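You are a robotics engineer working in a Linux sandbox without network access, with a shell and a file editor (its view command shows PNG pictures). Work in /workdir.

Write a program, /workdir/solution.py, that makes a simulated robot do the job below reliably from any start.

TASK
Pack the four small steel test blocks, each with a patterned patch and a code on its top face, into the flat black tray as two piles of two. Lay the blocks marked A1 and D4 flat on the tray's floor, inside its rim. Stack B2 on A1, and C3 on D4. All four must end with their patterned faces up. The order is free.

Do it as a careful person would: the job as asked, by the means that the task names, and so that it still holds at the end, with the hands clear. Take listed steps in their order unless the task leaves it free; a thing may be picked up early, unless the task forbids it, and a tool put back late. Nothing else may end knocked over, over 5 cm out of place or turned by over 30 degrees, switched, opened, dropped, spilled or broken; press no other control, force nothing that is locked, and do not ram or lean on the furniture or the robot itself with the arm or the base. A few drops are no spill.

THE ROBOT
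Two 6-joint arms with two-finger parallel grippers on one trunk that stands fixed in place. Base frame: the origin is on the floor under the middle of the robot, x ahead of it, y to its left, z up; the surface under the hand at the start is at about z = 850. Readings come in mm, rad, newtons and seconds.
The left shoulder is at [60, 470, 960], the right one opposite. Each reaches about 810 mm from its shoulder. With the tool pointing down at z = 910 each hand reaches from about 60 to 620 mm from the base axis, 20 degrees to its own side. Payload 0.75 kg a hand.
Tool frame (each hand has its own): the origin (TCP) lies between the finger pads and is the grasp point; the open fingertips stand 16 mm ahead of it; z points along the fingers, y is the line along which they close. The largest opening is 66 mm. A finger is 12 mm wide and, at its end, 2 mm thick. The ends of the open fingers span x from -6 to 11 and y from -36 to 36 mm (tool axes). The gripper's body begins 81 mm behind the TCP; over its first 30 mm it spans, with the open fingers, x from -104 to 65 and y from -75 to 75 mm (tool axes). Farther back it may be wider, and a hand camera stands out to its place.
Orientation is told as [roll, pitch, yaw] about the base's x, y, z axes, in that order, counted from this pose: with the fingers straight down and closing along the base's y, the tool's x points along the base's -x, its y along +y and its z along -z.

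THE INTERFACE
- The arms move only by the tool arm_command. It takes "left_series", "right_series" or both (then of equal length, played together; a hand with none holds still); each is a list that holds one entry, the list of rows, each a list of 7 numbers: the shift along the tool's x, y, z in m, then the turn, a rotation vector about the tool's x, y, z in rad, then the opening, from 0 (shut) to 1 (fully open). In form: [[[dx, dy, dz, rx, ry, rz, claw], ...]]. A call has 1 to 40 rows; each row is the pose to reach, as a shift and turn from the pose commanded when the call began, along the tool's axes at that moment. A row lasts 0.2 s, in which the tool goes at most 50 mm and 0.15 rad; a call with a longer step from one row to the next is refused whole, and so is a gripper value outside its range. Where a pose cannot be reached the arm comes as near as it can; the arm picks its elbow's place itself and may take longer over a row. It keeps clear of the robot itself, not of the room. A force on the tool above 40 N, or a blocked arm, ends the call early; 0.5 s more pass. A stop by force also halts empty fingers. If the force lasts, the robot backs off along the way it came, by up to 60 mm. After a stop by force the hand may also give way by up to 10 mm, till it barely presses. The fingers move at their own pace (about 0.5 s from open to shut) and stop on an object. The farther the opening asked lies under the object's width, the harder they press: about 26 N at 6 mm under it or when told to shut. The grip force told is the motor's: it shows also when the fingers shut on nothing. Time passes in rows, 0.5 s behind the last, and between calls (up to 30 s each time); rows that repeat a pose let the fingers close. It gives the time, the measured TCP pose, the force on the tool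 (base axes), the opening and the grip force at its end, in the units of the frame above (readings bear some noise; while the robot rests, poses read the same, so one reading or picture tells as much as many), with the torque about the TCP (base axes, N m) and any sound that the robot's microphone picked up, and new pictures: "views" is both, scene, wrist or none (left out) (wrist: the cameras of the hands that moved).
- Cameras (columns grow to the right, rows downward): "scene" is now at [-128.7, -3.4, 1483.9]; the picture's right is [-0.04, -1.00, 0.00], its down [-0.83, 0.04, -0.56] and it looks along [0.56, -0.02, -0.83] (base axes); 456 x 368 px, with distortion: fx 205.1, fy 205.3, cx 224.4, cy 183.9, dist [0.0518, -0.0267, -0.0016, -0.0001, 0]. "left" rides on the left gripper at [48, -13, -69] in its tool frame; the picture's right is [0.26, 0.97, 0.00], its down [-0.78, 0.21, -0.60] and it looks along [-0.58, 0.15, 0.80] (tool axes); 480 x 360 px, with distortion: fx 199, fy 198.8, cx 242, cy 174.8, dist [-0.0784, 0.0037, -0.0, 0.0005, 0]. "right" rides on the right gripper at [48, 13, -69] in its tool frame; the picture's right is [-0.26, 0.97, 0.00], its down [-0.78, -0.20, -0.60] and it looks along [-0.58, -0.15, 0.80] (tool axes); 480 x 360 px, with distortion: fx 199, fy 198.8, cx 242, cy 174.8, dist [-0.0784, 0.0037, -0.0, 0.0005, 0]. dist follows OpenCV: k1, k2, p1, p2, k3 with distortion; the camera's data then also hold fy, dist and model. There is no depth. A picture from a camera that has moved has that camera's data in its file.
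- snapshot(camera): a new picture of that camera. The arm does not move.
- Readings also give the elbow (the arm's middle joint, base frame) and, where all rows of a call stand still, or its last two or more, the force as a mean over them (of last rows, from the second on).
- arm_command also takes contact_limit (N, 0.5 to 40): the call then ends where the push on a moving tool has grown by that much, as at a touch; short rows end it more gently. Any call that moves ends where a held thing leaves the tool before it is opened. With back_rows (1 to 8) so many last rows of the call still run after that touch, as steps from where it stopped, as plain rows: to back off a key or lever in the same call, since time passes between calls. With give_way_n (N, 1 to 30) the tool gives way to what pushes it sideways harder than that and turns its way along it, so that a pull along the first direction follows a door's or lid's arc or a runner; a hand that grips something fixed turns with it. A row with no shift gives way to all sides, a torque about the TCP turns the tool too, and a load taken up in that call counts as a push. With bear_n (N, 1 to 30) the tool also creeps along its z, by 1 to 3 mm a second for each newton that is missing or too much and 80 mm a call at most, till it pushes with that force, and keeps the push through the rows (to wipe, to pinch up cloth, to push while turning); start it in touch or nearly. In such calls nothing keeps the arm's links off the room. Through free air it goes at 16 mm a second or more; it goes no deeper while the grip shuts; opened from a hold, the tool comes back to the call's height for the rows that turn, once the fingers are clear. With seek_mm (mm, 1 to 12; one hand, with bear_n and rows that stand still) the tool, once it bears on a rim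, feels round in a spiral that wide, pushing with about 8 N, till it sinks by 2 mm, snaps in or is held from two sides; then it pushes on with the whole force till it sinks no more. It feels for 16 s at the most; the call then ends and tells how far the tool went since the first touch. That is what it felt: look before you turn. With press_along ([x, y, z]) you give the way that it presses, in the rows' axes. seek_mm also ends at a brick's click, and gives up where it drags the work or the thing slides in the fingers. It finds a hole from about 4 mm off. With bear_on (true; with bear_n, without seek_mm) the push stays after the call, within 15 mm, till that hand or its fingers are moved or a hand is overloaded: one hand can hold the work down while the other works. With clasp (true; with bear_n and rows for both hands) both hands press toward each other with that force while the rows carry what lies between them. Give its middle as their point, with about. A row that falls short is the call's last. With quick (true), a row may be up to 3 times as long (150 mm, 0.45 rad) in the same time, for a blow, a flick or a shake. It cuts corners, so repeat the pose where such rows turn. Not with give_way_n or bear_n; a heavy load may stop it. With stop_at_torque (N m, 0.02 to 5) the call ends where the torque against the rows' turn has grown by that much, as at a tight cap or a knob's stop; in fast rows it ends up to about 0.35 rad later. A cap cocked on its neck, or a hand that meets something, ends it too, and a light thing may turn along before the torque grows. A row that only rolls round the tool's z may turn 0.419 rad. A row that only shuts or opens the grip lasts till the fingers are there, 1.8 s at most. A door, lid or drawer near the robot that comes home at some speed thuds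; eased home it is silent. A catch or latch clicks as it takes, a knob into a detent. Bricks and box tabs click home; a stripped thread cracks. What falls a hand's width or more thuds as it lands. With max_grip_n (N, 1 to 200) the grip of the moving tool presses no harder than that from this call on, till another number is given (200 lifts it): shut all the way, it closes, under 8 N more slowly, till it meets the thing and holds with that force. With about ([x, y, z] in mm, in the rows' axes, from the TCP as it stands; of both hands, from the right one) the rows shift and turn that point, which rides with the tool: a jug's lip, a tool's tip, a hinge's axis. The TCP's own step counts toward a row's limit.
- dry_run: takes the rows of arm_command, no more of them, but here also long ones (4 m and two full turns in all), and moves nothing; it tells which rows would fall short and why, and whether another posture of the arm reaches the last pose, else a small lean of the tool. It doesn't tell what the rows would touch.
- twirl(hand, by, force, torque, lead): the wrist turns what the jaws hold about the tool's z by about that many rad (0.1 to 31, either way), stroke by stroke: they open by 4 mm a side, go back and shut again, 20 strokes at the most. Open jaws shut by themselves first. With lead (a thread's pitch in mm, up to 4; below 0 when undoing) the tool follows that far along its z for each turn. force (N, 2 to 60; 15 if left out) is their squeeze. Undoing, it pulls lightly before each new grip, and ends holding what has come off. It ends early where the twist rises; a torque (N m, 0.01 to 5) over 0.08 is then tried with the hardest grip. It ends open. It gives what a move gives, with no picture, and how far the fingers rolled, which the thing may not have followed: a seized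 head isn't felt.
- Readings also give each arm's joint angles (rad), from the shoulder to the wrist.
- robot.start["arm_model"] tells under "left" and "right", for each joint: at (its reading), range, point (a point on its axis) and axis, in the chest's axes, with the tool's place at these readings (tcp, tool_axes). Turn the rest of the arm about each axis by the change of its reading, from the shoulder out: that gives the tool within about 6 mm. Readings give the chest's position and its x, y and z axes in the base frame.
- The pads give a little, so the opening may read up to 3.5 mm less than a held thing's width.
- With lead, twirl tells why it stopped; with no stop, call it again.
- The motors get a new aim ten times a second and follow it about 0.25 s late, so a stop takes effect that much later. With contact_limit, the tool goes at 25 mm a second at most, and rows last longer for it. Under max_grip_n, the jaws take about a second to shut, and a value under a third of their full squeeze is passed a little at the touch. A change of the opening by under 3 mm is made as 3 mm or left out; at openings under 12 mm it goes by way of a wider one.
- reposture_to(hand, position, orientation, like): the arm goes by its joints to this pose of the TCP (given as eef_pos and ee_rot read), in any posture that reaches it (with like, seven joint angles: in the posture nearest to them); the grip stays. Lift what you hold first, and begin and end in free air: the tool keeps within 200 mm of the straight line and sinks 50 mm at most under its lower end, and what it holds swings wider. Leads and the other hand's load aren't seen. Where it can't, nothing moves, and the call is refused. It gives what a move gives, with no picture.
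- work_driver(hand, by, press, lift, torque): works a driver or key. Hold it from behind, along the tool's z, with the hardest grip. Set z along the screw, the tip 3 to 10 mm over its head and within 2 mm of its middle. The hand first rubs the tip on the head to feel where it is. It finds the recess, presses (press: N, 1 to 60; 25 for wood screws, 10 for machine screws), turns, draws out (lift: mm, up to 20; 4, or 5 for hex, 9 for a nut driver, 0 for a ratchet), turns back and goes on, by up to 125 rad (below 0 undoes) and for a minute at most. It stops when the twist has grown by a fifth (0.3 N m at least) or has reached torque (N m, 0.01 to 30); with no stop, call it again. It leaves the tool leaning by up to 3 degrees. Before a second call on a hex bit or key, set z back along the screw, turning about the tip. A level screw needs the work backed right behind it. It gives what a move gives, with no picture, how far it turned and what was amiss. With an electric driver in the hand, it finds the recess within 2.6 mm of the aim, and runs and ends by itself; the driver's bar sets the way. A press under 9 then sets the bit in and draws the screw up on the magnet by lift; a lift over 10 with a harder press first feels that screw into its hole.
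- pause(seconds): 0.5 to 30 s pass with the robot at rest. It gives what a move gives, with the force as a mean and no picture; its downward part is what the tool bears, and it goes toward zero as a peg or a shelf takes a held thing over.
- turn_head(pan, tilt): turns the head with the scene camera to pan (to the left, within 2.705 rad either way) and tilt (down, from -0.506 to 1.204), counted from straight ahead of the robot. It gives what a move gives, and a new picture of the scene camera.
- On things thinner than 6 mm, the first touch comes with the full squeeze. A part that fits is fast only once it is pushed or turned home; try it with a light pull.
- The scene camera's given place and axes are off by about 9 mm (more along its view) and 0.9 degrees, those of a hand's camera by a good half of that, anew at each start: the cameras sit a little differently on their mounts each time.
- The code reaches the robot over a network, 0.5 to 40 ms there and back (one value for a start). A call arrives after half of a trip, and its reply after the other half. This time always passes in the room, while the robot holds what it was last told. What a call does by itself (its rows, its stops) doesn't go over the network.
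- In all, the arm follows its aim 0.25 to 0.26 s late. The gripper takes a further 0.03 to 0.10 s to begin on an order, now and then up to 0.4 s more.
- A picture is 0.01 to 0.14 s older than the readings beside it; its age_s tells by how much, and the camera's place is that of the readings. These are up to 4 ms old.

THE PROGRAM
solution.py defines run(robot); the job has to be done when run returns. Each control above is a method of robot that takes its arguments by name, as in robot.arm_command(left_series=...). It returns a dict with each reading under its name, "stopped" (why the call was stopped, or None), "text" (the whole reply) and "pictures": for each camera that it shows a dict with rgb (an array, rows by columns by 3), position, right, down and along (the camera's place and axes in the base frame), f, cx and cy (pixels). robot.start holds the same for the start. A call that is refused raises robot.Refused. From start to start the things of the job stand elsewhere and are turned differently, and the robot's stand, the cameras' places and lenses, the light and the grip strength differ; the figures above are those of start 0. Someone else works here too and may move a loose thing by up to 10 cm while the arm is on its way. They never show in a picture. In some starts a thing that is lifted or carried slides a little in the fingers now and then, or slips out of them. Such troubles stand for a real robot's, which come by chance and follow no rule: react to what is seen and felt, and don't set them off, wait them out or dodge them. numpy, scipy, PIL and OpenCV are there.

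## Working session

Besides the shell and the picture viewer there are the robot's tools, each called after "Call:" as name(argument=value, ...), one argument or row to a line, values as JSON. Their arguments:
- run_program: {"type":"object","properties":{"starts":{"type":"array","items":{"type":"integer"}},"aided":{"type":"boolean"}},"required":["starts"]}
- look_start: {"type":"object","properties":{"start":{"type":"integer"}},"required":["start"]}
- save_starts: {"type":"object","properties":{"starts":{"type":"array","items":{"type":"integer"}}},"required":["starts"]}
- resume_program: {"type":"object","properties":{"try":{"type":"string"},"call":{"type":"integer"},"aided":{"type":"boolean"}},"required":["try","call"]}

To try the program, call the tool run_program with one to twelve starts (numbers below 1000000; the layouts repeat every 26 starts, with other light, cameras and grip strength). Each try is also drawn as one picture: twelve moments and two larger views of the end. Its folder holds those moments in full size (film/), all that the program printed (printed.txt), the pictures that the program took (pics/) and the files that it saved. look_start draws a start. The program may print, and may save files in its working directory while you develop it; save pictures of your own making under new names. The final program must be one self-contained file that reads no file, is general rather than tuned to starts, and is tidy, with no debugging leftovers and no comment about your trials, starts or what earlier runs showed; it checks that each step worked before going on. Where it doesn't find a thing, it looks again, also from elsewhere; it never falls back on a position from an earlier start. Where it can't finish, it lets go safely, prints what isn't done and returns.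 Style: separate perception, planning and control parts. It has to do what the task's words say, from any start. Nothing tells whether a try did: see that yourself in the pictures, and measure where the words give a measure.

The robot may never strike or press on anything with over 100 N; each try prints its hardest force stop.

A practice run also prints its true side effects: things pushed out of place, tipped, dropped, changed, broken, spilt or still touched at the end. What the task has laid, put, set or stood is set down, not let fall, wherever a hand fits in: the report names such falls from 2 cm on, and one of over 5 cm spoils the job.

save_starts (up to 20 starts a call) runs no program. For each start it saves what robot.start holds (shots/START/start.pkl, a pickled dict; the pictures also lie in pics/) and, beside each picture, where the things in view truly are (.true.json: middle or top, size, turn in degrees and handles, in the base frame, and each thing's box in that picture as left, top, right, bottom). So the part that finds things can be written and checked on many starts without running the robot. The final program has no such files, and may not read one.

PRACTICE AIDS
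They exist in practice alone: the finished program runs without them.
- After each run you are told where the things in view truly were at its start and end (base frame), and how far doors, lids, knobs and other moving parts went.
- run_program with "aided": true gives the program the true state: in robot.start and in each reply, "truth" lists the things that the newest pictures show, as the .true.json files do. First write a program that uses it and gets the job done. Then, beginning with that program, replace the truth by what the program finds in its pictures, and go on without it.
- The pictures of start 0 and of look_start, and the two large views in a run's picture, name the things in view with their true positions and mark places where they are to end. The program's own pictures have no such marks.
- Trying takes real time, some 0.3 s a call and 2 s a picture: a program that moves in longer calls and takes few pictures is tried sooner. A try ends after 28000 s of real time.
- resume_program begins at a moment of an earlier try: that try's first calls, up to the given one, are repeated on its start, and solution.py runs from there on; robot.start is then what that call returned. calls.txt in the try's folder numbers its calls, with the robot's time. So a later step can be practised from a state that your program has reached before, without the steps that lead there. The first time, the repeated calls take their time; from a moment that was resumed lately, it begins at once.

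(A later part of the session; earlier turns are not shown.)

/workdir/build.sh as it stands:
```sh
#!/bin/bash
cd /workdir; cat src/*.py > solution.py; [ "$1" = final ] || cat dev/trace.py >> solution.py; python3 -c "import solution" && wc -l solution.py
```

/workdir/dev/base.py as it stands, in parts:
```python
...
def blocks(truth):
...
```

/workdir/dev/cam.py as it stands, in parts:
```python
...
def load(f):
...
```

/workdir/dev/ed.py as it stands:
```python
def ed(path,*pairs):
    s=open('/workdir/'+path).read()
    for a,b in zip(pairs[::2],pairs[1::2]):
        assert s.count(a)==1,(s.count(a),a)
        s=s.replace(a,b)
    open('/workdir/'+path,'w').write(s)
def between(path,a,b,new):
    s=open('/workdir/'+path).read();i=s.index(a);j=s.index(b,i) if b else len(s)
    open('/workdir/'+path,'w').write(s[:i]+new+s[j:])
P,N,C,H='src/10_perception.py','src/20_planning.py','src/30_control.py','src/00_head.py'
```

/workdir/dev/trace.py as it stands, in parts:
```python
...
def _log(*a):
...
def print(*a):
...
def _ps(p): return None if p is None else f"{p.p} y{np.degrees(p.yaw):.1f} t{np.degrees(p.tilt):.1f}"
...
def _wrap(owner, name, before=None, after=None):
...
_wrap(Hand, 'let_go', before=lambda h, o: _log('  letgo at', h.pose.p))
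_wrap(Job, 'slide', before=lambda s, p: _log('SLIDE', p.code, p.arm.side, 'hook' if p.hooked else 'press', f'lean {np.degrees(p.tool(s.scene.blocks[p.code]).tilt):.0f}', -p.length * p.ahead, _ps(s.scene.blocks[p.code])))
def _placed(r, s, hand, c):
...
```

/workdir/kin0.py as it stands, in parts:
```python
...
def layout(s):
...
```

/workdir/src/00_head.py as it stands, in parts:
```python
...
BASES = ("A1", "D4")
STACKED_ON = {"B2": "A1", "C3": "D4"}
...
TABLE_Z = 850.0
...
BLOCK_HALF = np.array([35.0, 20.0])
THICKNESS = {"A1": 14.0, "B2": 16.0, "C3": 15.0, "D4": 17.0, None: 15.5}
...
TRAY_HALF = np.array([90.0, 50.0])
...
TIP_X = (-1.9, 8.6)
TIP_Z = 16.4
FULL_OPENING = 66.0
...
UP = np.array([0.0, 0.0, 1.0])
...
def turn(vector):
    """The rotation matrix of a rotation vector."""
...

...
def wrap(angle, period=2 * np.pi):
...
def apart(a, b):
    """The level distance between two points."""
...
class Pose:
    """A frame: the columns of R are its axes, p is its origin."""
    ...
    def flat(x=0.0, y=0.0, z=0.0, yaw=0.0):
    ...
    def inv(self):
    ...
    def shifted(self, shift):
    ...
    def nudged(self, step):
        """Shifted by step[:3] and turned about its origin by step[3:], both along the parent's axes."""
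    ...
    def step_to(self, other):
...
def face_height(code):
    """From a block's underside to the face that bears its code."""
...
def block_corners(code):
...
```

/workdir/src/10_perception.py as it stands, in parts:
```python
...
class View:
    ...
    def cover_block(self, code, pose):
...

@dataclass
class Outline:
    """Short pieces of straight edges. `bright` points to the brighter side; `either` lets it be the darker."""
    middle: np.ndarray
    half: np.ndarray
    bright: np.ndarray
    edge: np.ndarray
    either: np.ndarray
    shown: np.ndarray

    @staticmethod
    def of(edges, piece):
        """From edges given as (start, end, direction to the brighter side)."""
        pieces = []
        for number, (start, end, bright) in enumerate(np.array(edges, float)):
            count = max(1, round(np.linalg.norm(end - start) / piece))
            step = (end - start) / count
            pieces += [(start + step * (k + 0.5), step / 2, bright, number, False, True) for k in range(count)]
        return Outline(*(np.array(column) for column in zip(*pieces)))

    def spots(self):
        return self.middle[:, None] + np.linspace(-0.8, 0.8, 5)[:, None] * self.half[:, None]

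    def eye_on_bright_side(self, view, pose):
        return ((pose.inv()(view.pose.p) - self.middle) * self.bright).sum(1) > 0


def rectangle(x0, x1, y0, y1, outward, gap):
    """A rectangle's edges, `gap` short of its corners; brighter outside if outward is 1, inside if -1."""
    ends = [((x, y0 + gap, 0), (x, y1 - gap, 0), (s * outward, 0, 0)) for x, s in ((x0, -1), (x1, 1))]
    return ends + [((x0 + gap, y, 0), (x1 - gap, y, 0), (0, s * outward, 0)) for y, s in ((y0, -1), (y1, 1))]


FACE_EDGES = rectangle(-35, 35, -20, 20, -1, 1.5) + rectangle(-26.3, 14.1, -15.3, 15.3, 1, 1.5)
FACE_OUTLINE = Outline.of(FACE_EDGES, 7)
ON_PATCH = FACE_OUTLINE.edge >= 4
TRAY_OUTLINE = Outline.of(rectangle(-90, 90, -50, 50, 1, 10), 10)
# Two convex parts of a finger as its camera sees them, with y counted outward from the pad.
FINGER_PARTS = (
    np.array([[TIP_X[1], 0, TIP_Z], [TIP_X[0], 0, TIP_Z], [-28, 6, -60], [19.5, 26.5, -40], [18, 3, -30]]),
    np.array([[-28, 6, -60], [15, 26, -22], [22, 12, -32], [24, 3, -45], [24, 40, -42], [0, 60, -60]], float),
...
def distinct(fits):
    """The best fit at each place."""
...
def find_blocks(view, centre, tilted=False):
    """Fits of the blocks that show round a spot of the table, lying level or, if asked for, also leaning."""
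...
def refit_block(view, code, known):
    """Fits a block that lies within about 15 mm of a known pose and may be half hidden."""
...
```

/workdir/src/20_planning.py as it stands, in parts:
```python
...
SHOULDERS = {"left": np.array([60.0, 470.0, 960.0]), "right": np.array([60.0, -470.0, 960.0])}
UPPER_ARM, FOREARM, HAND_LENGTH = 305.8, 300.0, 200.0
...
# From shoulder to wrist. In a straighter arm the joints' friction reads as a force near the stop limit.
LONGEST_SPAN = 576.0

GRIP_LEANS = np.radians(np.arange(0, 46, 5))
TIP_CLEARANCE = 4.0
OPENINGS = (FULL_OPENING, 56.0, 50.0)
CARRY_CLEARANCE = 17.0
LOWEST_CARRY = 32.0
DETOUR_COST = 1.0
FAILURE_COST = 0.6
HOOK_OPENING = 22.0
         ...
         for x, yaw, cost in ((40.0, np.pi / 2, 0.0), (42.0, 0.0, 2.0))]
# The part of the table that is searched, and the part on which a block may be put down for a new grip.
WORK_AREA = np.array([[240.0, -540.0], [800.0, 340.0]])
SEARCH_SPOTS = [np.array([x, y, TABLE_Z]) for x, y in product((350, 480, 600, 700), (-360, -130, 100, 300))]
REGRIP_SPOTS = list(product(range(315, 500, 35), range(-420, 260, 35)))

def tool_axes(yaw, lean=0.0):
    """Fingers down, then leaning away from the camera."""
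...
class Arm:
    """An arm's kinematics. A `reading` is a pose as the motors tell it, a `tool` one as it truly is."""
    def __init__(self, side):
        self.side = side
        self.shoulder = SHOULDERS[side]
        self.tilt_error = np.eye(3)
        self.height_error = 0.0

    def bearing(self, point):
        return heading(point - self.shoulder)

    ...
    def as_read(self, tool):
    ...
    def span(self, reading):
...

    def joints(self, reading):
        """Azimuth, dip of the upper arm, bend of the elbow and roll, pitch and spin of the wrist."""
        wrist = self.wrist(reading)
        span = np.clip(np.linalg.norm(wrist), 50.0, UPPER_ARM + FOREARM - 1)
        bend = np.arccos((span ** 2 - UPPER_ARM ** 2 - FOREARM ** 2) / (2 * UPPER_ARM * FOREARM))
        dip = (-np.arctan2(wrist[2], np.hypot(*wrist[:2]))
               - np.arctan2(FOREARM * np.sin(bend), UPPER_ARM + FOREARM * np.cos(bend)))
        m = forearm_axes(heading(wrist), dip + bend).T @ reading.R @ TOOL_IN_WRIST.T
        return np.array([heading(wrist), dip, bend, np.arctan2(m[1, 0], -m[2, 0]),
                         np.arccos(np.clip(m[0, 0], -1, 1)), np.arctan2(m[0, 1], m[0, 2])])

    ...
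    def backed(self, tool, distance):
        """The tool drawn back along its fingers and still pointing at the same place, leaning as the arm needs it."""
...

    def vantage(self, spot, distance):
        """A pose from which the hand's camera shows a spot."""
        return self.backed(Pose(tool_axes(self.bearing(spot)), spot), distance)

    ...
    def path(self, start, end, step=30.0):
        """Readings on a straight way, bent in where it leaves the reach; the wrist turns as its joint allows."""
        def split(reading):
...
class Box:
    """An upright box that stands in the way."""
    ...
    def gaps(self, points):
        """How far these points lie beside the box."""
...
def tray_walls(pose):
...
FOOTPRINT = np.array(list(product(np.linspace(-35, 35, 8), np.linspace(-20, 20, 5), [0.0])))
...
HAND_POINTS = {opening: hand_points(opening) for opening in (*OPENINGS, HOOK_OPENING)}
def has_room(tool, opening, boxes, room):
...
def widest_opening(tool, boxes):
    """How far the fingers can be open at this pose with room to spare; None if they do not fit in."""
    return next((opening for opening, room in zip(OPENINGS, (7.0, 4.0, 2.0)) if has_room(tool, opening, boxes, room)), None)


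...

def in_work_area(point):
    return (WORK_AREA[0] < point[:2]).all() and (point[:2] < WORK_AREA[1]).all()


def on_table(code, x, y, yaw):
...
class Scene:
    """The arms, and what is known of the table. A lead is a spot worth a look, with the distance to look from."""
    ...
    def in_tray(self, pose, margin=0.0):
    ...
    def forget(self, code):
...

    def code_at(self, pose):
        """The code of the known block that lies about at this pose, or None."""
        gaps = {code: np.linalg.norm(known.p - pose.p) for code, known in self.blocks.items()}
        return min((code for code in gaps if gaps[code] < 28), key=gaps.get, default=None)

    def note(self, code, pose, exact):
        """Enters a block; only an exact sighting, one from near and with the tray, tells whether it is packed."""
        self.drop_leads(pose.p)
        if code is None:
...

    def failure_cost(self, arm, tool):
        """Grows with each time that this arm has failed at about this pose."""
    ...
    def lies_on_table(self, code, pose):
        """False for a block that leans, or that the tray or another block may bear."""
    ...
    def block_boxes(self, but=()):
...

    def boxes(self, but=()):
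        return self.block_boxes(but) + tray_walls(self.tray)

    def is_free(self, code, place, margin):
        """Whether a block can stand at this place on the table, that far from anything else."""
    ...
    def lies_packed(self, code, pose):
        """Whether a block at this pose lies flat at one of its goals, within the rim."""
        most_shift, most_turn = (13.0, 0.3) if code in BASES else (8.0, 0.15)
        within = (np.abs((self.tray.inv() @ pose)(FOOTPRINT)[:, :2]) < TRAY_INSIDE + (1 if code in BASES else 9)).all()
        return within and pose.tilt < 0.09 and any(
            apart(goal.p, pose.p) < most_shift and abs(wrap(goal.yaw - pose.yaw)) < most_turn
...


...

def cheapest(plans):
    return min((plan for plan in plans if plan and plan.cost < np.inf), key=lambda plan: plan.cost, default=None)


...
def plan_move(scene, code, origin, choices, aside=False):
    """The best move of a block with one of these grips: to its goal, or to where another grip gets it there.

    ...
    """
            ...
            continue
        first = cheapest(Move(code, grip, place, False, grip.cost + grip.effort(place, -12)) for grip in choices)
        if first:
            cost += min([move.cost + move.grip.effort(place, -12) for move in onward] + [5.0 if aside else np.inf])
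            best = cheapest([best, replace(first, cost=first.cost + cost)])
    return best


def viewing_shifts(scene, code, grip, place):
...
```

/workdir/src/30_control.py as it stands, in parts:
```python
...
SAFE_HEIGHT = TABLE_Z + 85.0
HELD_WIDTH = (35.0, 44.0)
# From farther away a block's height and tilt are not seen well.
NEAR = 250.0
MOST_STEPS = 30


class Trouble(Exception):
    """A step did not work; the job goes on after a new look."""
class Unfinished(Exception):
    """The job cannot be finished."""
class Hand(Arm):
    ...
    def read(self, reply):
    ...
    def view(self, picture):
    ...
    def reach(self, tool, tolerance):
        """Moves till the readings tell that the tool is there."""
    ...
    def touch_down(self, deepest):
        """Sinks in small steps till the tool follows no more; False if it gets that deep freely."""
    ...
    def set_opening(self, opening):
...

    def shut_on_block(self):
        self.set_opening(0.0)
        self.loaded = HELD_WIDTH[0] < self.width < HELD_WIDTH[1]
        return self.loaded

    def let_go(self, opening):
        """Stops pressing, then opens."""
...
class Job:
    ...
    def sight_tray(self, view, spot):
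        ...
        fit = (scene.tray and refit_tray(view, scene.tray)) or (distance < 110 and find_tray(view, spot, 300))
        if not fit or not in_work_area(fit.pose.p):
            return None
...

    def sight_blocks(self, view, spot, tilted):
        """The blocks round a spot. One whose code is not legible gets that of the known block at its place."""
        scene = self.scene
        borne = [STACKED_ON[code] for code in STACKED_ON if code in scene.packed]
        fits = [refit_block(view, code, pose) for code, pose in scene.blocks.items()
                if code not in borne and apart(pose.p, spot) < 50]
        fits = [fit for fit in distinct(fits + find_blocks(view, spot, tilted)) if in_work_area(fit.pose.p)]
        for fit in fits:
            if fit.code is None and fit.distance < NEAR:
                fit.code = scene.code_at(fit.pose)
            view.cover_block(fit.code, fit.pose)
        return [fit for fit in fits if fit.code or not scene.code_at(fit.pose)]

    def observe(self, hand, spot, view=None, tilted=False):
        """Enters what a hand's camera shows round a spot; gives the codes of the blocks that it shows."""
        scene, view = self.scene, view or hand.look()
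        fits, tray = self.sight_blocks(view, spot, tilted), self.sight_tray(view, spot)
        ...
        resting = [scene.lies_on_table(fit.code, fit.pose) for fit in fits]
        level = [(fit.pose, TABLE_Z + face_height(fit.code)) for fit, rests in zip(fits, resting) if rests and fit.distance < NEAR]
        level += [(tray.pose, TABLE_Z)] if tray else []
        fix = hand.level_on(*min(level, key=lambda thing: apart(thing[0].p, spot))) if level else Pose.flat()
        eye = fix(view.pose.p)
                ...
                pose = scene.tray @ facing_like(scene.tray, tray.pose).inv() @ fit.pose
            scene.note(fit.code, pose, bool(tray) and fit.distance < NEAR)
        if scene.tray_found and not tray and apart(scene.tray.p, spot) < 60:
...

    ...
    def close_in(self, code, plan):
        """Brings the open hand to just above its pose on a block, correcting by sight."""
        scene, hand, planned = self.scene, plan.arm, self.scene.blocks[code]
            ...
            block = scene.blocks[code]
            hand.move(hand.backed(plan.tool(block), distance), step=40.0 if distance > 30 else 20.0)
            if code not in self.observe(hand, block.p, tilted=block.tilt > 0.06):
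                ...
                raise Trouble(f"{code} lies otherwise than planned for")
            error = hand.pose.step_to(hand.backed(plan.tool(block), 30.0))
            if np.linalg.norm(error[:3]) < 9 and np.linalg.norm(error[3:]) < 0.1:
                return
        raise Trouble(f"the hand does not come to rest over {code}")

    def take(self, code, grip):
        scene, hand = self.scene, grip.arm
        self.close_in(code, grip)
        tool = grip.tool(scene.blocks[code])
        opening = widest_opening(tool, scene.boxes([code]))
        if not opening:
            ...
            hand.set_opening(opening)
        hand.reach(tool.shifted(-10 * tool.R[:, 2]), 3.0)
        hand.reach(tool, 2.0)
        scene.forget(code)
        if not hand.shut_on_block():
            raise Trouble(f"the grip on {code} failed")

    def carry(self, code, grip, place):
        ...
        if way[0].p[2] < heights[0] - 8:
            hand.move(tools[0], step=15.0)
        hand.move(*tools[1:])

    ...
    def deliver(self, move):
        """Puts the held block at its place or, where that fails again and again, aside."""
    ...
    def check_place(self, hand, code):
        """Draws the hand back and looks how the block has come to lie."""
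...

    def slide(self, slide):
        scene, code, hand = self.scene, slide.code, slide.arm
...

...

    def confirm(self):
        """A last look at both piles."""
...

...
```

View /workdir/view/a.png

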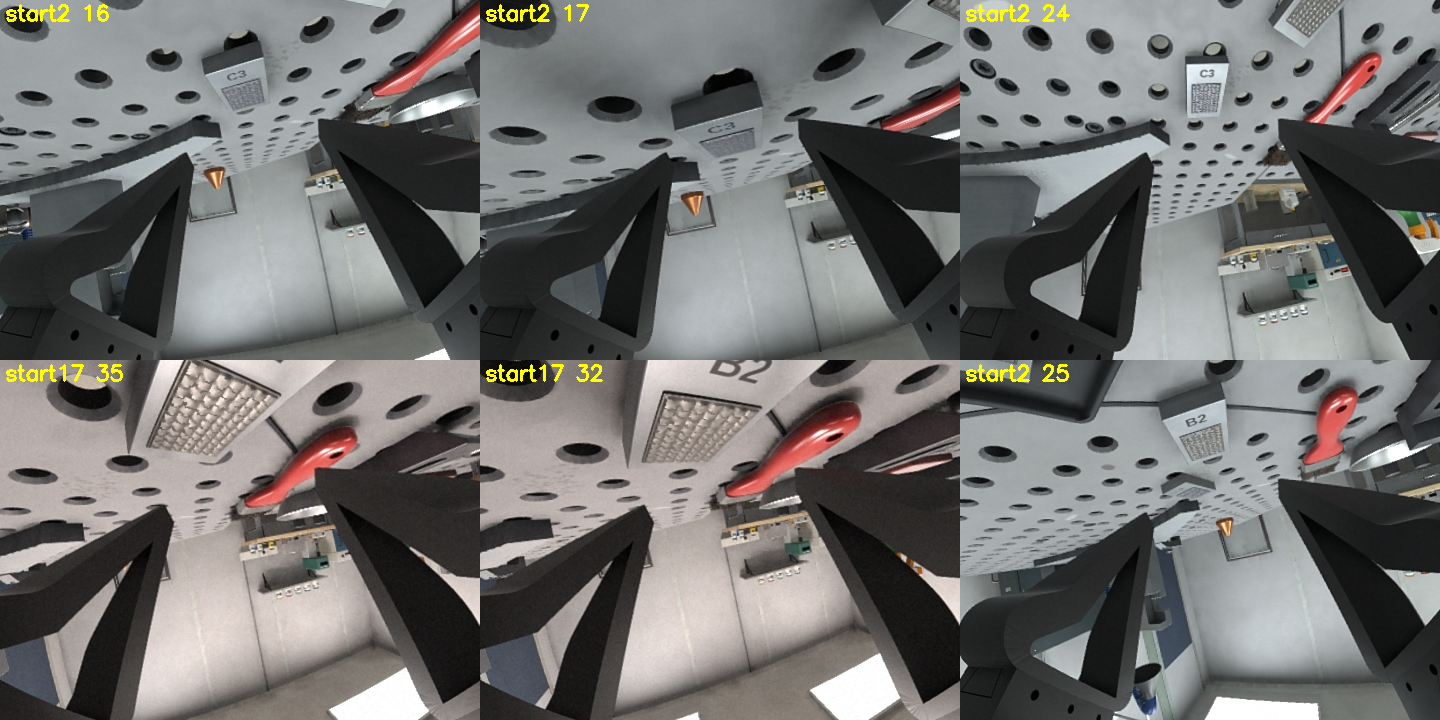

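```bash
cd /workdir && cp -r src src_v2 && PYTHONPATH=dev python3 - <<'E'
from ed import *
ed(N,'''LONGEST_SPAN = 576.0

GRIP_LEANS = np.radians(np.arange(0, 46, 5))
''','''LONGEST_SPAN = 576.0
# How far out the weight of the arm and a block may act for the shoulder to raise them.
LONGEST_LEVER = 572.0

GRIP_LEANS = np.radians(np.arange(0, 46, 5))
DRAG_LEANS = np.radians(np.arange(20, 56, 5))
DRAG_SKEWS = np.radians([0, 10, -10, 20, -20])
PILE_TOP = TABLE_Z + 35.0
''',
'''# The part of the table that is searched, and the part on which a block may be put down for a new grip.
WORK_AREA = np.array([[240.0, -540.0], [800.0, 340.0]])
''','''# The part of the table that is searched, and the parts to which a block may be slid or carried for a new grip.
WORK_AREA = np.array([[240.0, -540.0], [800.0, 340.0]])
''',
'''REGRIP_SPOTS =''','''SLIDE_AREA = np.array([[300.0, -480.0], [760.0, 280.0]])
REGRIP_SPOTS =''',
'''        self.height_error = 0.0

''','''        self.height_error = 0.0
        self.longest_lever = LONGEST_LEVER

''',
'''    def joints(self, reading):''','''    def lever(self, tool):
        return apart(tool.p - HAND_LENGTH * 2 / 3 * tool.R[:, 2], self.shoulder)

    def joints(self, reading):''',
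'''def in_work_area(point):
    return (WORK_AREA[0] < point[:2]).all() and (point[:2] < WORK_AREA[1]).all()
''','''def within(area, point):
    return (area[0] < point[:2]).all() and (point[:2] < area[1]).all()
''',
'''        within = (np.abs(''','''        inside = (np.abs(''','return within and pose.tilt','return inside and pose.tilt',
'''    def boxes(self, but=()):
        return self.block_boxes(but) + tray_walls(self.tray)
''','''    def boxes(self, but=(), piled=False):
        """What stands in the way: now or, if `piled`, once the tray is full."""
        return self.block_boxes(but) + ([Box(self.tray, TRAY_HALF, PILE_TOP)] if piled else tray_walls(self.tray))
''')
between(N,'@dataclass\nclass Grip:','def cheapest(','''@dataclass
class Grip:
    """An arm and the pose of a block in its tool frame. A grip that does not lift drags the block over the table."""
    arm: Arm
    held: Pose
    cost: float
    lifts: bool = True

    def tool(self, block):
        return block @ self.held.inv()

    def effort(self, block, slack=0.0):
        """For the block at this pose and, if it is to be lifted, at the height at which it is carried."""
        if not self.lifts:
            return self.arm.effort(self.tool(block), slack)
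        tool = self.tool(block.shifted(UP * max(20.0, TABLE_Z + LOWEST_CARRY + 22 - block.p[2])))
        return self.arm.effort(tool, slack) if self.arm.lever(tool) < self.arm.longest_lever + slack else np.inf


def grips(scene, code, lifts=True):
    """All grips across a block's width, with the pads at its middle and the tips just above its underside."""
    leans, skews = (GRIP_LEANS, [0.0]) if lifts else (DRAG_LEANS, DRAG_SKEWS)
    for arm, yaw, lean, skew in product(scene.arms, (0, np.pi), leans, skews):
        axes = tool_axes(yaw, lean)
        pad, tip = axes @ [np.mean(TIP_X), 0, TIP_Z - 5], axes @ [TIP_X[1], 0, TIP_Z]
        tool = Pose.flat(yaw=skew) @ Pose(axes, np.array([-pad[0], 0, TIP_CLEARANCE - face_height(code) - tip[2]]))
        yield Grip(arm, tool.inv(), 1.5 * lean ** 2 + 0.3 * lean + 1.5 * abs(skew), lifts)


def grips_at(scene, code, pose, choices, piled=False, slack=0.0):
    """Those of these grips that can take a block at this pose, with their whole cost."""
    boxes = scene.boxes([code], piled)
    costed = ((grip, grip.cost + grip.effort(pose, slack)) for grip in choices)
    return [replace(grip, cost=cost + scene.failure_cost(grip.arm, grip.tool(pose))) for grip, cost in costed
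            if cost < np.inf and widest_opening(grip.tool(pose), boxes) >= (OPENINGS[-1] if grip.lifts else FULL_OPENING)]


def lifting_cost(scene, code, pose, choices):
    """The cost of the easiest grip that surely lifts a block at this pose, even beside a full tray."""
    return min((grip.cost for grip in grips_at(scene, code, pose, choices, True, -12.0)), default=np.inf)


@dataclass
class Move:
    """One grip on a block and one place: its goal or, if not final, a spot for a new grip."""
    code: str
    grip: Grip
    place: Pose
    final: bool
    cost: float


''')
ed(N,'''    """How far the fingers can be open at this pose with room to spare; None if they do not fit in."""''',
'''    """How far the fingers can be open at this pose with room to spare; 0 if they do not fit in."""''',
'if has_room(tool, opening, boxes, room)), None)','if has_room(tool, opening, boxes, room)), 0.0)',
'''        first = cheapest(Move(code, grip, place, False, grip.cost + grip.effort(place, -12)) for grip in choices)
        if first:
            cost += min([move.cost + move.grip.effort(place, -12) for move in onward] + [5.0 if aside else np.inf])
            best = cheapest([best, replace(first, cost=first.cost + cost)])
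''','''        cost += min([move.cost + move.grip.effort(place, -12) for move in onward] + [5.0 if aside else np.inf])
        if least + cost < (best.cost if best else np.inf):
            first = cheapest(grips_at(scene, code, place, choices, True, -12.0))
            best = cheapest([best, first and Move(code, first, place, False, first.cost + cost)])
''')
between(N,'@dataclass\nclass Slide:',None,'''def drag_way(start, end):
    """The poses of a block that slides straight from one pose to another, turning evenly."""
    step = start.step_to(end)
    count = int(max(np.linalg.norm(step[:3]) / 15, abs(step[5]) / 0.2)) + 1
    return [start.nudged(step * k / count) for k in range(1, count + 1)]


def slides_freely(scene, code, origin, poses):
    """Whether a block passes these poses without coming close to anything, or closer than it is."""
    boxes = [box for box in scene.boxes([code]) if box.top > origin.p[2] - face_height(code) + 3]
    return all(within(SLIDE_AREA, pose.p) for pose in poses) and all(
        min(box.gaps(pose(FOOTPRINT)).min() for pose in poses) > min(14.0, box.gaps(origin(FOOTPRINT)).min()) - 0.5
        for box in boxes)


def plan_drag(scene, code):
    """The easiest drag of a block to where it can be lifted. It goes no farther out, as other things stand there."""
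    origin, lifting = scene.blocks[code], list(grips(scene, code))
    choices = sorted(grips_at(scene, code, origin, grips(scene, code, False)), key=lambda grip: grip.cost)
    if not choices or not scene.lies_on_table(code, origin):
        return None
    ends = []
    for way, length, twist in product(np.radians(range(90, 271, 15)), range(30, 181, 30), np.radians(range(-45, 46, 15))):
        place = Pose.flat(*(origin.p + length * turn(UP * way)[:, 0]), origin.yaw + twist)
        if scene.is_free(code, place, 16) and slides_freely(scene, code, origin, drag_way(origin, place)):
            ends.append((lifting_cost(scene, code, place, lifting) + length / 400 + abs(twist) / 5, place))
    boxes, best = scene.boxes([code]), None
    for (cost, place), grip in product(sorted(ends, key=lambda end: end[0]), choices):
        if cost + grip.cost < (best.cost if best else np.inf) and all(
                grip.effort(pose) < np.inf and has_room(grip.tool(pose), FULL_OPENING, boxes, 6.0)
                for pose in reversed(drag_way(origin, place))):
            best = Move(code, grip, place, False, cost + grip.cost)
    return best


@dataclass
class Hook:
    """Two fingertips reach behind a block and draw it over the table, against the heading `way`."""
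    code: str
    arm: Arm
    way: float
    length: float = 0.0
    cost: float = 0.0

    @property
    def ahead(self):
        return turn(UP * self.way)[:, 0]

    def far_side(self, block):
        """How far beyond the block's middle both tips are clear of it."""
        ahead, across = (vector @ block.R[:, :2] for vector in (self.ahead, np.cross(UP, self.ahead)))
        starts = np.outer((1, -1), across) * (HOOK_OPENING / 2 + 2)
        return ((BLOCK_HALF - np.sign(ahead) * starts) / (np.abs(ahead) + 1e-6)).min(1).max() + 9.0

    def tool(self, block, drawn=None):
        """The tips at the block's middle or, if `drawn` is given, that far along their way; as upright as is easy."""
        beyond = 0.0 if drawn is None else self.far_side(block) - drawn
        tip = block.p + UP * (TIP_CLEARANCE - face_height(self.code)) + self.ahead * beyond
        for lean in np.radians(np.arange(10, 55.1, 1.5)):
            axes = tool_axes(self.way, lean)
            tool = Pose(axes, tip - axes @ [TIP_X[1], 0, TIP_Z])
            if self.arm.span(self.arm.as_read(tool)) < LONGEST_SPAN - 14:
                break
        return tool

    def effort(self, block, slack=0.0):
        return self.arm.effort(self.tool(block, 0.0), slack)

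    def outcomes(self, block, length):
        """The block may keep its heading, or turn the side that the tips meet square to their way."""
        off = wrap(self.way - block.yaw, np.pi)
        twist = off if abs(off) < np.arctan2(*BLOCK_HALF[::-1]) else off - np.sign(off) * np.pi / 2
        return [Pose.flat(*(block.p - length * self.ahead), block.yaw + share * np.clip(twist, -length / 120, length / 120))
                for share in (0, 1)]


def plan_hook(scene, code, partial=False):
    """The easiest draw after which a block can be lifted; if `partial`, any that brings it nearer will do."""
    pose, lifting, hooks = scene.blocks[code], list(grips(scene, code)), []
    boxes = scene.boxes([code])
    for arm, swerve in product(scene.arms, np.radians(range(-180, 180, 15))):
        hook = Hook(code, arm, arm.bearing(pose.p) + swerve)
        cost = 0.5 + hook.effort(pose) + hook.tool(pose).tilt + abs(swerve) / 4 + scene.failure_cost(arm, hook.tool(pose))
        for length in range(0, 181, 15):
            tool, ends = hook.tool(pose, length), hook.outcomes(pose, length)
            if (cost + arm.effort(tool) == np.inf or not has_room(tool, HOOK_OPENING, boxes, 4.0)
                    or not slides_freely(scene, code, pose, ends)):
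                break
            if length > 0:
                after = [lifting_cost(scene, code, end, lifting) for end in ends]
                after = np.minimum(after, 4.0 - length / 100 * np.cos(swerve) if partial else np.inf)
                hooks.append(replace(hook, length=length, cost=cost + length / 400 + after.mean()))
    return cheapest(hooks)


def plan_step(scene):
    """Blocks that a full tray would put out of reach come first; then the easiest move, the lower blocks first."""
    def move(code, aside):
        pose = scene.blocks[code]
        return plan_move(scene, code, pose, grips_at(scene, code, pose, grips(scene, code)), aside)

    undone = scene.undone()
    due = [code for code in undone if code in BASES] or undone
    stray = [code for code in undone if scene.in_tray(scene.blocks[code])]
    hard = [code for code in undone if code not in stray
            and not grips_at(scene, code, scene.blocks[code], grips(scene, code), piled=True)]
    return (cheapest(move(code, code not in due) or cheapest([plan_drag(scene, code), plan_hook(scene, code)]) for code in hard)
            or cheapest(move(code, False) for code in due) or cheapest(move(code, True) for code in stray)
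            or cheapest(plan_hook(scene, code, partial=True) for code in due))
''')

ed(C,'not in_work_area(fit.pose.p)','not within(WORK_AREA, fit.pose.p)',
'''    def shut_on_block(self):
        self.set_opening(0.0)
        self.loaded = HELD_WIDTH[0] < self.width < HELD_WIDTH[1]
        return self.loaded

''','',
'''    def vantage''' if False else 'HELD_WIDTH = (35.0, 44.0)\n','HELD_WIDTH = (35.0, 44.0)\nSKEWED_WIDTH = 60.0\n')
between(C,'    def sight_blocks(','    def observe(','''    def sight_blocks(self, view, spot, tilted):
        """The blocks round a spot. One whose code is not legible counts as a known one only if it lies just so."""
        scene = self.scene
        borne = [STACKED_ON[code] for code in STACKED_ON if code in scene.packed]
        fits = [fit for fit in find_blocks(view, spot, tilted) if fit and within(WORK_AREA, fit.pose.p)
                and (fit.code or all(apart(fit.pose.p, pose.p) > 36 for pose in scene.blocks.values()))]
        for code, pose in scene.blocks.items():
            fit = code not in borne and apart(pose.p, spot) < AT_SPOT and refit_block(view, code, pose)
            if fit and (fit.code or fit.distance < NEAR):
                fits.append(replace(fit, code=code))
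        fits = distinct(fits)
        for fit in fits:
            view.cover_block(fit.code, fit.pose)
        return fits

''')
ed(C,'NEAR = 250.0\n','NEAR = 250.0\nAT_SPOT = 55.0\n',
'''        level = [(fit.pose, TABLE_Z + face_height(fit.code)) for fit, rests in zip(fits, resting) if rests and fit.distance < NEAR]
''','''        level = [(fit.pose, TABLE_Z + face_height(fit.code)) for fit, rests in zip(fits, resting)
                 if rests and fit.code and fit.distance < NEAR]
''',
'bool(tray) and fit.distance < NEAR)','bool(tray) and fit.distance < NEAR and apart(pose.p, spot) < AT_SPOT)')
between(N,'    def code_at(','    def note(','')
ed(N,'''    def vantage(self''','''    def hover(self, tool, distance):
        """Before a pose on the table; the more the tool leans, the higher, so that its camera looks down enough."""
        return self.backed(tool.shifted(UP * 80 * max(0.0, tool.tilt - 0.4)), distance)

    def vantage(self''')
ed(C,'hand.move(hand.backed(plan.tool(block), distance), step','hand.move(hand.hover(plan.tool(block), distance), step',
'hand.pose.step_to(hand.backed(plan.tool(block), 30.0))','hand.pose.step_to(hand.hover(plan.tool(block), 30.0))',
'''        hand.reach(tool.shifted(-10 * tool.R[:, 2]), 3.0)
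        hand.reach(tool, 2.0)
        scene.forget(code)
        if not hand.shut_on_block():
            raise Trouble(f"the grip on {code} failed")
''','''        hand.reach(tool.shifted(UP * 10), 3.0)
        hand.reach(tool, 2.0)
        scene.forget(code)
        hand.set_opening(0.0)
        if not HELD_WIDTH[0] < hand.width < (HELD_WIDTH[1] if grip.lifts else SKEWED_WIDTH):
            raise Trouble(f"the grip on {code} failed")
        hand.loaded = grip.lifts

    def lift(self, code, hand, tool):
        """Raises the held block; if the arm is too weak for that out here, it is left lying."""
        start = hand.pose
        for _ in range(2):
            hand.move(tool, step=15.0)
            if hand.pose.p[2] > tool.p[2] - 9:
                return
        hand.longest_lever = min(hand.longest_lever, hand.lever(tool)) - 15
        hand.move(start, step=10.0)
        hand.touch_down(TABLE_Z)
        hand.let_go(OPENINGS[1])
        raise Trouble(f"the {hand.side} arm cannot lift {code} here")
''',
'''            hand.move(tools[0], step=15.0)
        hand.move(*tools[1:])''','''            self.lift(code, hand, tools[0])
        hand.move(*tools[1:])''')
between(C,'    def slide(','    def confirm(','''    def drag(self, move, origin):
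        hand = move.grip.arm
        self.scene.last_seen[move.code] = move.place.p
        hand.move(*(move.grip.tool(pose) for pose in drag_way(origin, move.place)), step=15.0)
        hand.let_go(FULL_OPENING)

    def hook(self, hook):
        scene, code, hand = self.scene, hook.code, hook.arm
        block = self.close_in(code, hook)
        tools = [hook.tool(block, drawn) for drawn in np.arange(0, hook.length + 1, 7.5)]
        hand.set_opening(HOOK_OPENING)
        hand.reach(tools[0].shifted(UP * (THICKNESS[code] + 8)), 3.0)
        scene.forget(code)
        scene.last_seen[code] = block.p - hook.ahead * hook.length
        hand.move(tools[0].shifted(UP * 10), step=10.0)
        hand.move(*tools, step=12.0, onward=True)
        hand.move(tools[-1].shifted(UP * 27 + hook.ahead * 6), step=10.0, onward=True)

    def advance(self):
        """Makes one step; a way of taking a block that fails is avoided from then on."""
        scene, plan = self.scene, plan_step(self.scene)
        if plan is None:
            raise Unfinished("no way found to take the next block")
        means = plan if isinstance(plan, Hook) else plan.grip
        tool = means.tool(scene.blocks[plan.code])
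        try:
            if means is plan:
                return self.hook(plan)
            origin = self.take(plan.code, means)
            if not means.lifts:
                return self.drag(plan, origin)
        except Trouble:
            scene.failures.append((means.arm, tool))
            raise
        self.deliver(plan)
        return self.check_place(means.arm, plan.code)

''')
ed(C,'''        """Brings the open hand to just above its pose on a block, correcting by sight."""''','''        """Brings the open hand to just above its pose on a block, correcting by sight; gives the block's pose."""''',
'''np.linalg.norm(error[3:]) < 0.1:
                return
''','''np.linalg.norm(error[3:]) < 0.1:
                return block
''',
'''    def take(self, code, grip):
        scene, hand = self.scene, grip.arm
        self.close_in(code, grip)
        tool = grip.tool(scene.blocks[code])
''','''    def take(self, code, grip):
        """Grips a block; gives the pose at which it lies."""
        scene, hand, block = self.scene, grip.arm, self.close_in(code, grip)
        tool = grip.tool(block)
''','''        hand.loaded = grip.lifts
''','''        hand.loaded = grip.lifts
        return block
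''')
s=open('dev/trace.py').read()
i=s.index("_wrap(Job, 'slide'");j=s.index('\n',i)
s=s[:i]+"""_wrap(Job, 'hook', before=lambda s, p: _log('SLIDE', p.code, p.arm.side, 'hook', f'lean {np.degrees(p.tool(s.scene.blocks[p.code], 0).tilt):.0f}', -p.length * p.ahead, _ps(s.scene.blocks[p.code])))
_wrap(Job, 'drag', before=lambda s, m, o: _log('DRAG', m.code, 'skew', round(np.degrees(wrap(m.grip.tool(o).yaw - o.yaw, np.pi))), _ps(o), 'to', _ps(m.place)))"""+s[j:]
open('dev/trace.py','w').write(s)
E
cat > dev/t16.py <<'E'
"""offline planner test; arguments: layouts, or rN for a random layout"""
from lib import *
import json
sys.path.insert(0,'/workdir')
from kin0 import layout
def lean(g): return round(np.degrees(g.held.tilt))
def clutter(s):
    out={}
    for cam in('scene','left','right'):
        for x in json.load(open(f'/workdir/shots/{s}/pics/000_{cam}.true.json'))['things']:
            if 'foot_top_z' in x and 'coupon' not in x['name'] and 'tray' not in x['name']:
                out[x['name']]=Box(Pose.flat(*x['centre'][:2],850,np.radians(x['yaw'])),np.array(x['size'][:2])/2,x['foot_top_z'][1])
    return out
def near(cl,pts,tag):
    o=''
    for k,b in cl.items():
        g=np.hypot(b.gaps(pts),np.maximum(pts[:,2]-b.top,0)).min()
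        if g<20: o+=f' [{tag} {k.split()[-1]} {g:.0f}]'
    return o
def scene_of(a):
    rnd=a[0]=='r';n=int(a.lstrip('r'));s=n%26
    B,T=layout(s);sc=Scene([Arm('left'),Arm('right')],Pose.flat(*T['centre'][:2],TABLE_Z,np.radians(T['yaw'])),True)
    for k,b in B.items(): sc.blocks[k]=on_table(k,*b['centre'][:2],np.radians(b['yaw'])+np.pi)
    if rnd:
        g=np.random.default_rng(n);sc.tray=Pose.flat(*(sc.tray.p+[*g.uniform(-15,15,2),0]),g.uniform(-3.2,3.2))
        for k in B:
            for t in range(500):
                p=on_table(k,*(np.array(B[k]['centre'][:2])+g.uniform(-1,1,2)*(40+t/4)),g.uniform(-3.2,3.2))
                if sc.is_free(k,p,15) and p.p[0]>285 and min(apart(p.p,x) for x in SHOULDERS.values())<715: break
            sc.blocks[k]=p
    return sc,({} if rnd else clutter(s))
if __name__=='__main__':
  for a in sys.argv[1:]:
    sc,cl=scene_of(a);t0=time.time();o=''
    for step in range(16):
        if not sc.undone(): break
        m=plan_step(sc)
        if m is None: o+=' STUCK';break
        c=m.code;p=sc.blocks[c]
        if isinstance(m,Move):
            o+=f" {c}{m.grip.arm.side[0].upper()}{lean(m.grip)}"
            if not m.grip.lifts:
                o+=f"drag/s{np.degrees(wrap(m.grip.tool(p).yaw-p.yaw,np.pi)):.0f}/{apart(p.p,m.place.p):.0f}/t{np.degrees(wrap(m.place.yaw-p.yaw)):.0f}"
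                o+=near(cl,np.vstack([np.r_[m.grip.tool(q)(HAND_POINTS[66.]),q(block_corners(c))] for q in [p]+drag_way(p,m.place)]),'drag')
            else:
                o+=('' if abs((sc.tray.inv()@m.place).R[0,0])<.5 else '=') if m.final else f'>({m.place.p[0]:.0f},{m.place.p[1]:.0f})'
                o+=near(cl,m.grip.tool(p)(HAND_POINTS[66.]),'grip')
            sc.blocks[c]=m.place
            if m.final: assert sc.lies_packed(c,m.place);sc.packed.add(c)
        else:
            t=m.tool(p,0);o+=f" {c}hook-{m.arm.side[0]}{np.degrees(t.tilt):.0f}/s{np.degrees(m.way-m.arm.bearing(p.p)):.0f}/{m.length:.0f}"
            o+=near(cl,np.vstack([m.tool(p,d)(HAND_POINTS[22.]) for d in np.arange(0,m.length,10)]),'hook')
            sc.blocks[c]=m.outcomes(p,m.length)[1]
    else: o+=' LOOP'
    print(a,o,f'{time.time()-t0:.0f}s',flush=True)
E
./build.sh; cd dev; (python3 t16.py $(seq 0 12) > /tmp/a.txt 2>&1 & python3 t16.py $(seq 13 25) > /tmp/b.txt 2>&1; wait); cat /tmp/a.txt /tmp/b.txt
```

```text
1679 solution.py
Traceback (most recent call last):
  File "/workdir/dev/t16.py", line 34, in <module>
    sc,cl=scene_of(a);t0=time.time();o=''
          ~~~~~~~~^^^
  File "/workdir/dev/t16.py", line 22, in scene_of
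    B,T=layout(s);sc=Scene([Arm('left'),Arm('right')],Pose.flat(*T['centre'][:2],TABLE_Z,np.radians(T['yaw'])),True)
        ~~~~~~^^^
  File "/workdir/kin0.py", line 5, in layout
    for t in json.load(open(f'shots/{s}/pics/000_{c}.true.json'))['things']:
                       ~~~~^^^^^^^^^^^^^^^^^^^^^^^^^^^^^^^^^^^^^
FileNotFoundError: [Errno 2] No such file or directory: 'shots/0/pics/000_scene.true.json'
Traceback (most recent call last):
  File "/workdir/dev/t16.py", line 34, in <module>
    sc,cl=scene_of(a);t0=time.time();o=''
          ~~~~~~~~^^^
  File "/workdir/dev/t16.py", line 22, in scene_of
    B,T=layout(s);sc=Scene([Arm('left'),Arm('right')],Pose.flat(*T['centre'][:2],TABLE_Z,np.radians(T['yaw'])),True)
        ~~~~~~^^^
  File "/workdir/kin0.py", line 5, in layout
    for t in json.load(open(f'shots/{s}/pics/000_{c}.true.json'))['things']:
                       ~~~~^^^^^^^^^^^^^^^^^^^^^^^^^^^^^^^^^^^^^
FileNotFoundError: [Errno 2] No such file or directory: 'shots/13/pics/000_scene.true.json'
```

```bash
cd /workdir && ls && wc -l src/* && cat build.sh && cat dev/t16.py
```

```text
build.sh
dev
kin0.py
mont.py
pics
runs
shots
show.py
solution.py
src
src_v1
src_v2
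start0
tr.sh
view
  132 src/00_head.py
  448 src/10_perception.py
  522 src/20_planning.py
  491 src/30_control.py
 1593 total
#!/bin/bash
cd /workdir; cat src/*.py > solution.py; [ "$1" = final ] || cat dev/trace.py >> solution.py; python3 -c "import solution" && wc -l solution.py
"""offline planner test; arguments: layouts, or rN for a random layout"""
from lib import *
import json
sys.path.insert(0,'/workdir')
from kin0 import layout
def lean(g): return round(np.degrees(g.held.tilt))
def clutter(s):
    out={}
    for cam in('scene','left','right'):
        for x in json.load(open(f'/workdir/shots/{s}/pics/000_{cam}.true.json'))['things']:
            if 'foot_top_z' in x and 'coupon' not in x['name'] and 'tray' not in x['name']:
                out[x['name']]=Box(Pose.flat(*x['centre'][:2],850,np.radians(x['yaw'])),np.array(x['size'][:2])/2,x['foot_top_z'][1])
    return out
def near(cl,pts,tag):
    o=''
    for k,b in cl.items():
        g=np.hypot(b.gaps(pts),np.maximum(pts[:,2]-b.top,0)).min()
        if g<20: o+=f' [{tag} {k.split()[-1]} {g:.0f}]'
    return o
def scene_of(a):
    rnd=a[0]=='r';n=int(a.lstrip('r'));s=n%26
    B,T=layout(s);sc=Scene([Arm('left'),Arm('right')],Pose.flat(*T['centre'][:2],TABLE_Z,np.radians(T['yaw'])),True)
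    for k,b in B.items(): sc.blocks[k]=on_table(k,*b['centre'][:2],np.radians(b['yaw'])+np.pi)
    if rnd:
        g=np.random.default_rng(n);sc.tray=Pose.flat(*(sc.tray.p+[*g.uniform(-15,15,2),0]),g.uniform(-3.2,3.2))
        for k in B:
            for t in range(500):
                p=on_table(k,*(np.array(B[k]['centre'][:2])+g.uniform(-1,1,2)*(40+t/4)),g.uniform(-3.2,3.2))
                if sc.is_free(k,p,15) and p.p[0]>285 and min(apart(p.p,x) for x in SHOULDERS.values())<715: break
            sc.blocks[k]=p
    return sc,({} if rnd else clutter(s))
if __name__=='__main__':
  for a in sys.argv[1:]:
    sc,cl=scene_of(a);t0=time.time();o=''
    for step in range(16):
        if not sc.undone(): break
        m=plan_step(sc)
        if m is None: o+=' STUCK';break
        c=m.code;p=sc.blocks[c]
        if isinstance(m,Move):
            o+=f" {c}{m.grip.arm.side[0].upper()}{lean(m.grip)}"
            if not m.grip.lifts:
                o+=f"drag/s{np.degrees(wrap(m.grip.tool(p).yaw-p.yaw,np.pi)):.0f}/{apart(p.p,m.place.p):.0f}/t{np.degrees(wrap(m.place.yaw-p.yaw)):.0f}"
                o+=near(cl,np.vstack([np.r_[m.grip.tool(q)(HAND_POINTS[66.]),q(block_corners(c))] for q in [p]+drag_way(p,m.place)]),'drag')
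            else:
                o+=('' if abs((sc.tray.inv()@m.place).R[0,0])<.5 else '=') if m.final else f'>({m.place.p[0]:.0f},{m.place.p[1]:.0f})'
                o+=near(cl,m.grip.tool(p)(HAND_POINTS[66.]),'grip')
            sc.blocks[c]=m.place
            if m.final: assert sc.lies_packed(c,m.place);sc.packed.add(c)
        else:
            t=m.tool(p,0);o+=f" {c}hook-{m.arm.side[0]}{np.degrees(t.tilt):.0f}/s{np.degrees(m.way-m.arm.bearing(p.p)):.0f}/{m.length:.0f}"
            o+=near(cl,np.vstack([m.tool(p,d)(HAND_POINTS[22.]) for d in np.arange(0,m.length,10)]),'hook')
            sc.blocks[c]=m.outcomes(p,m.length)[1]
    else: o+=' LOOP'
    print(a,o,f'{time.time()-t0:.0f}s',flush=True)
```

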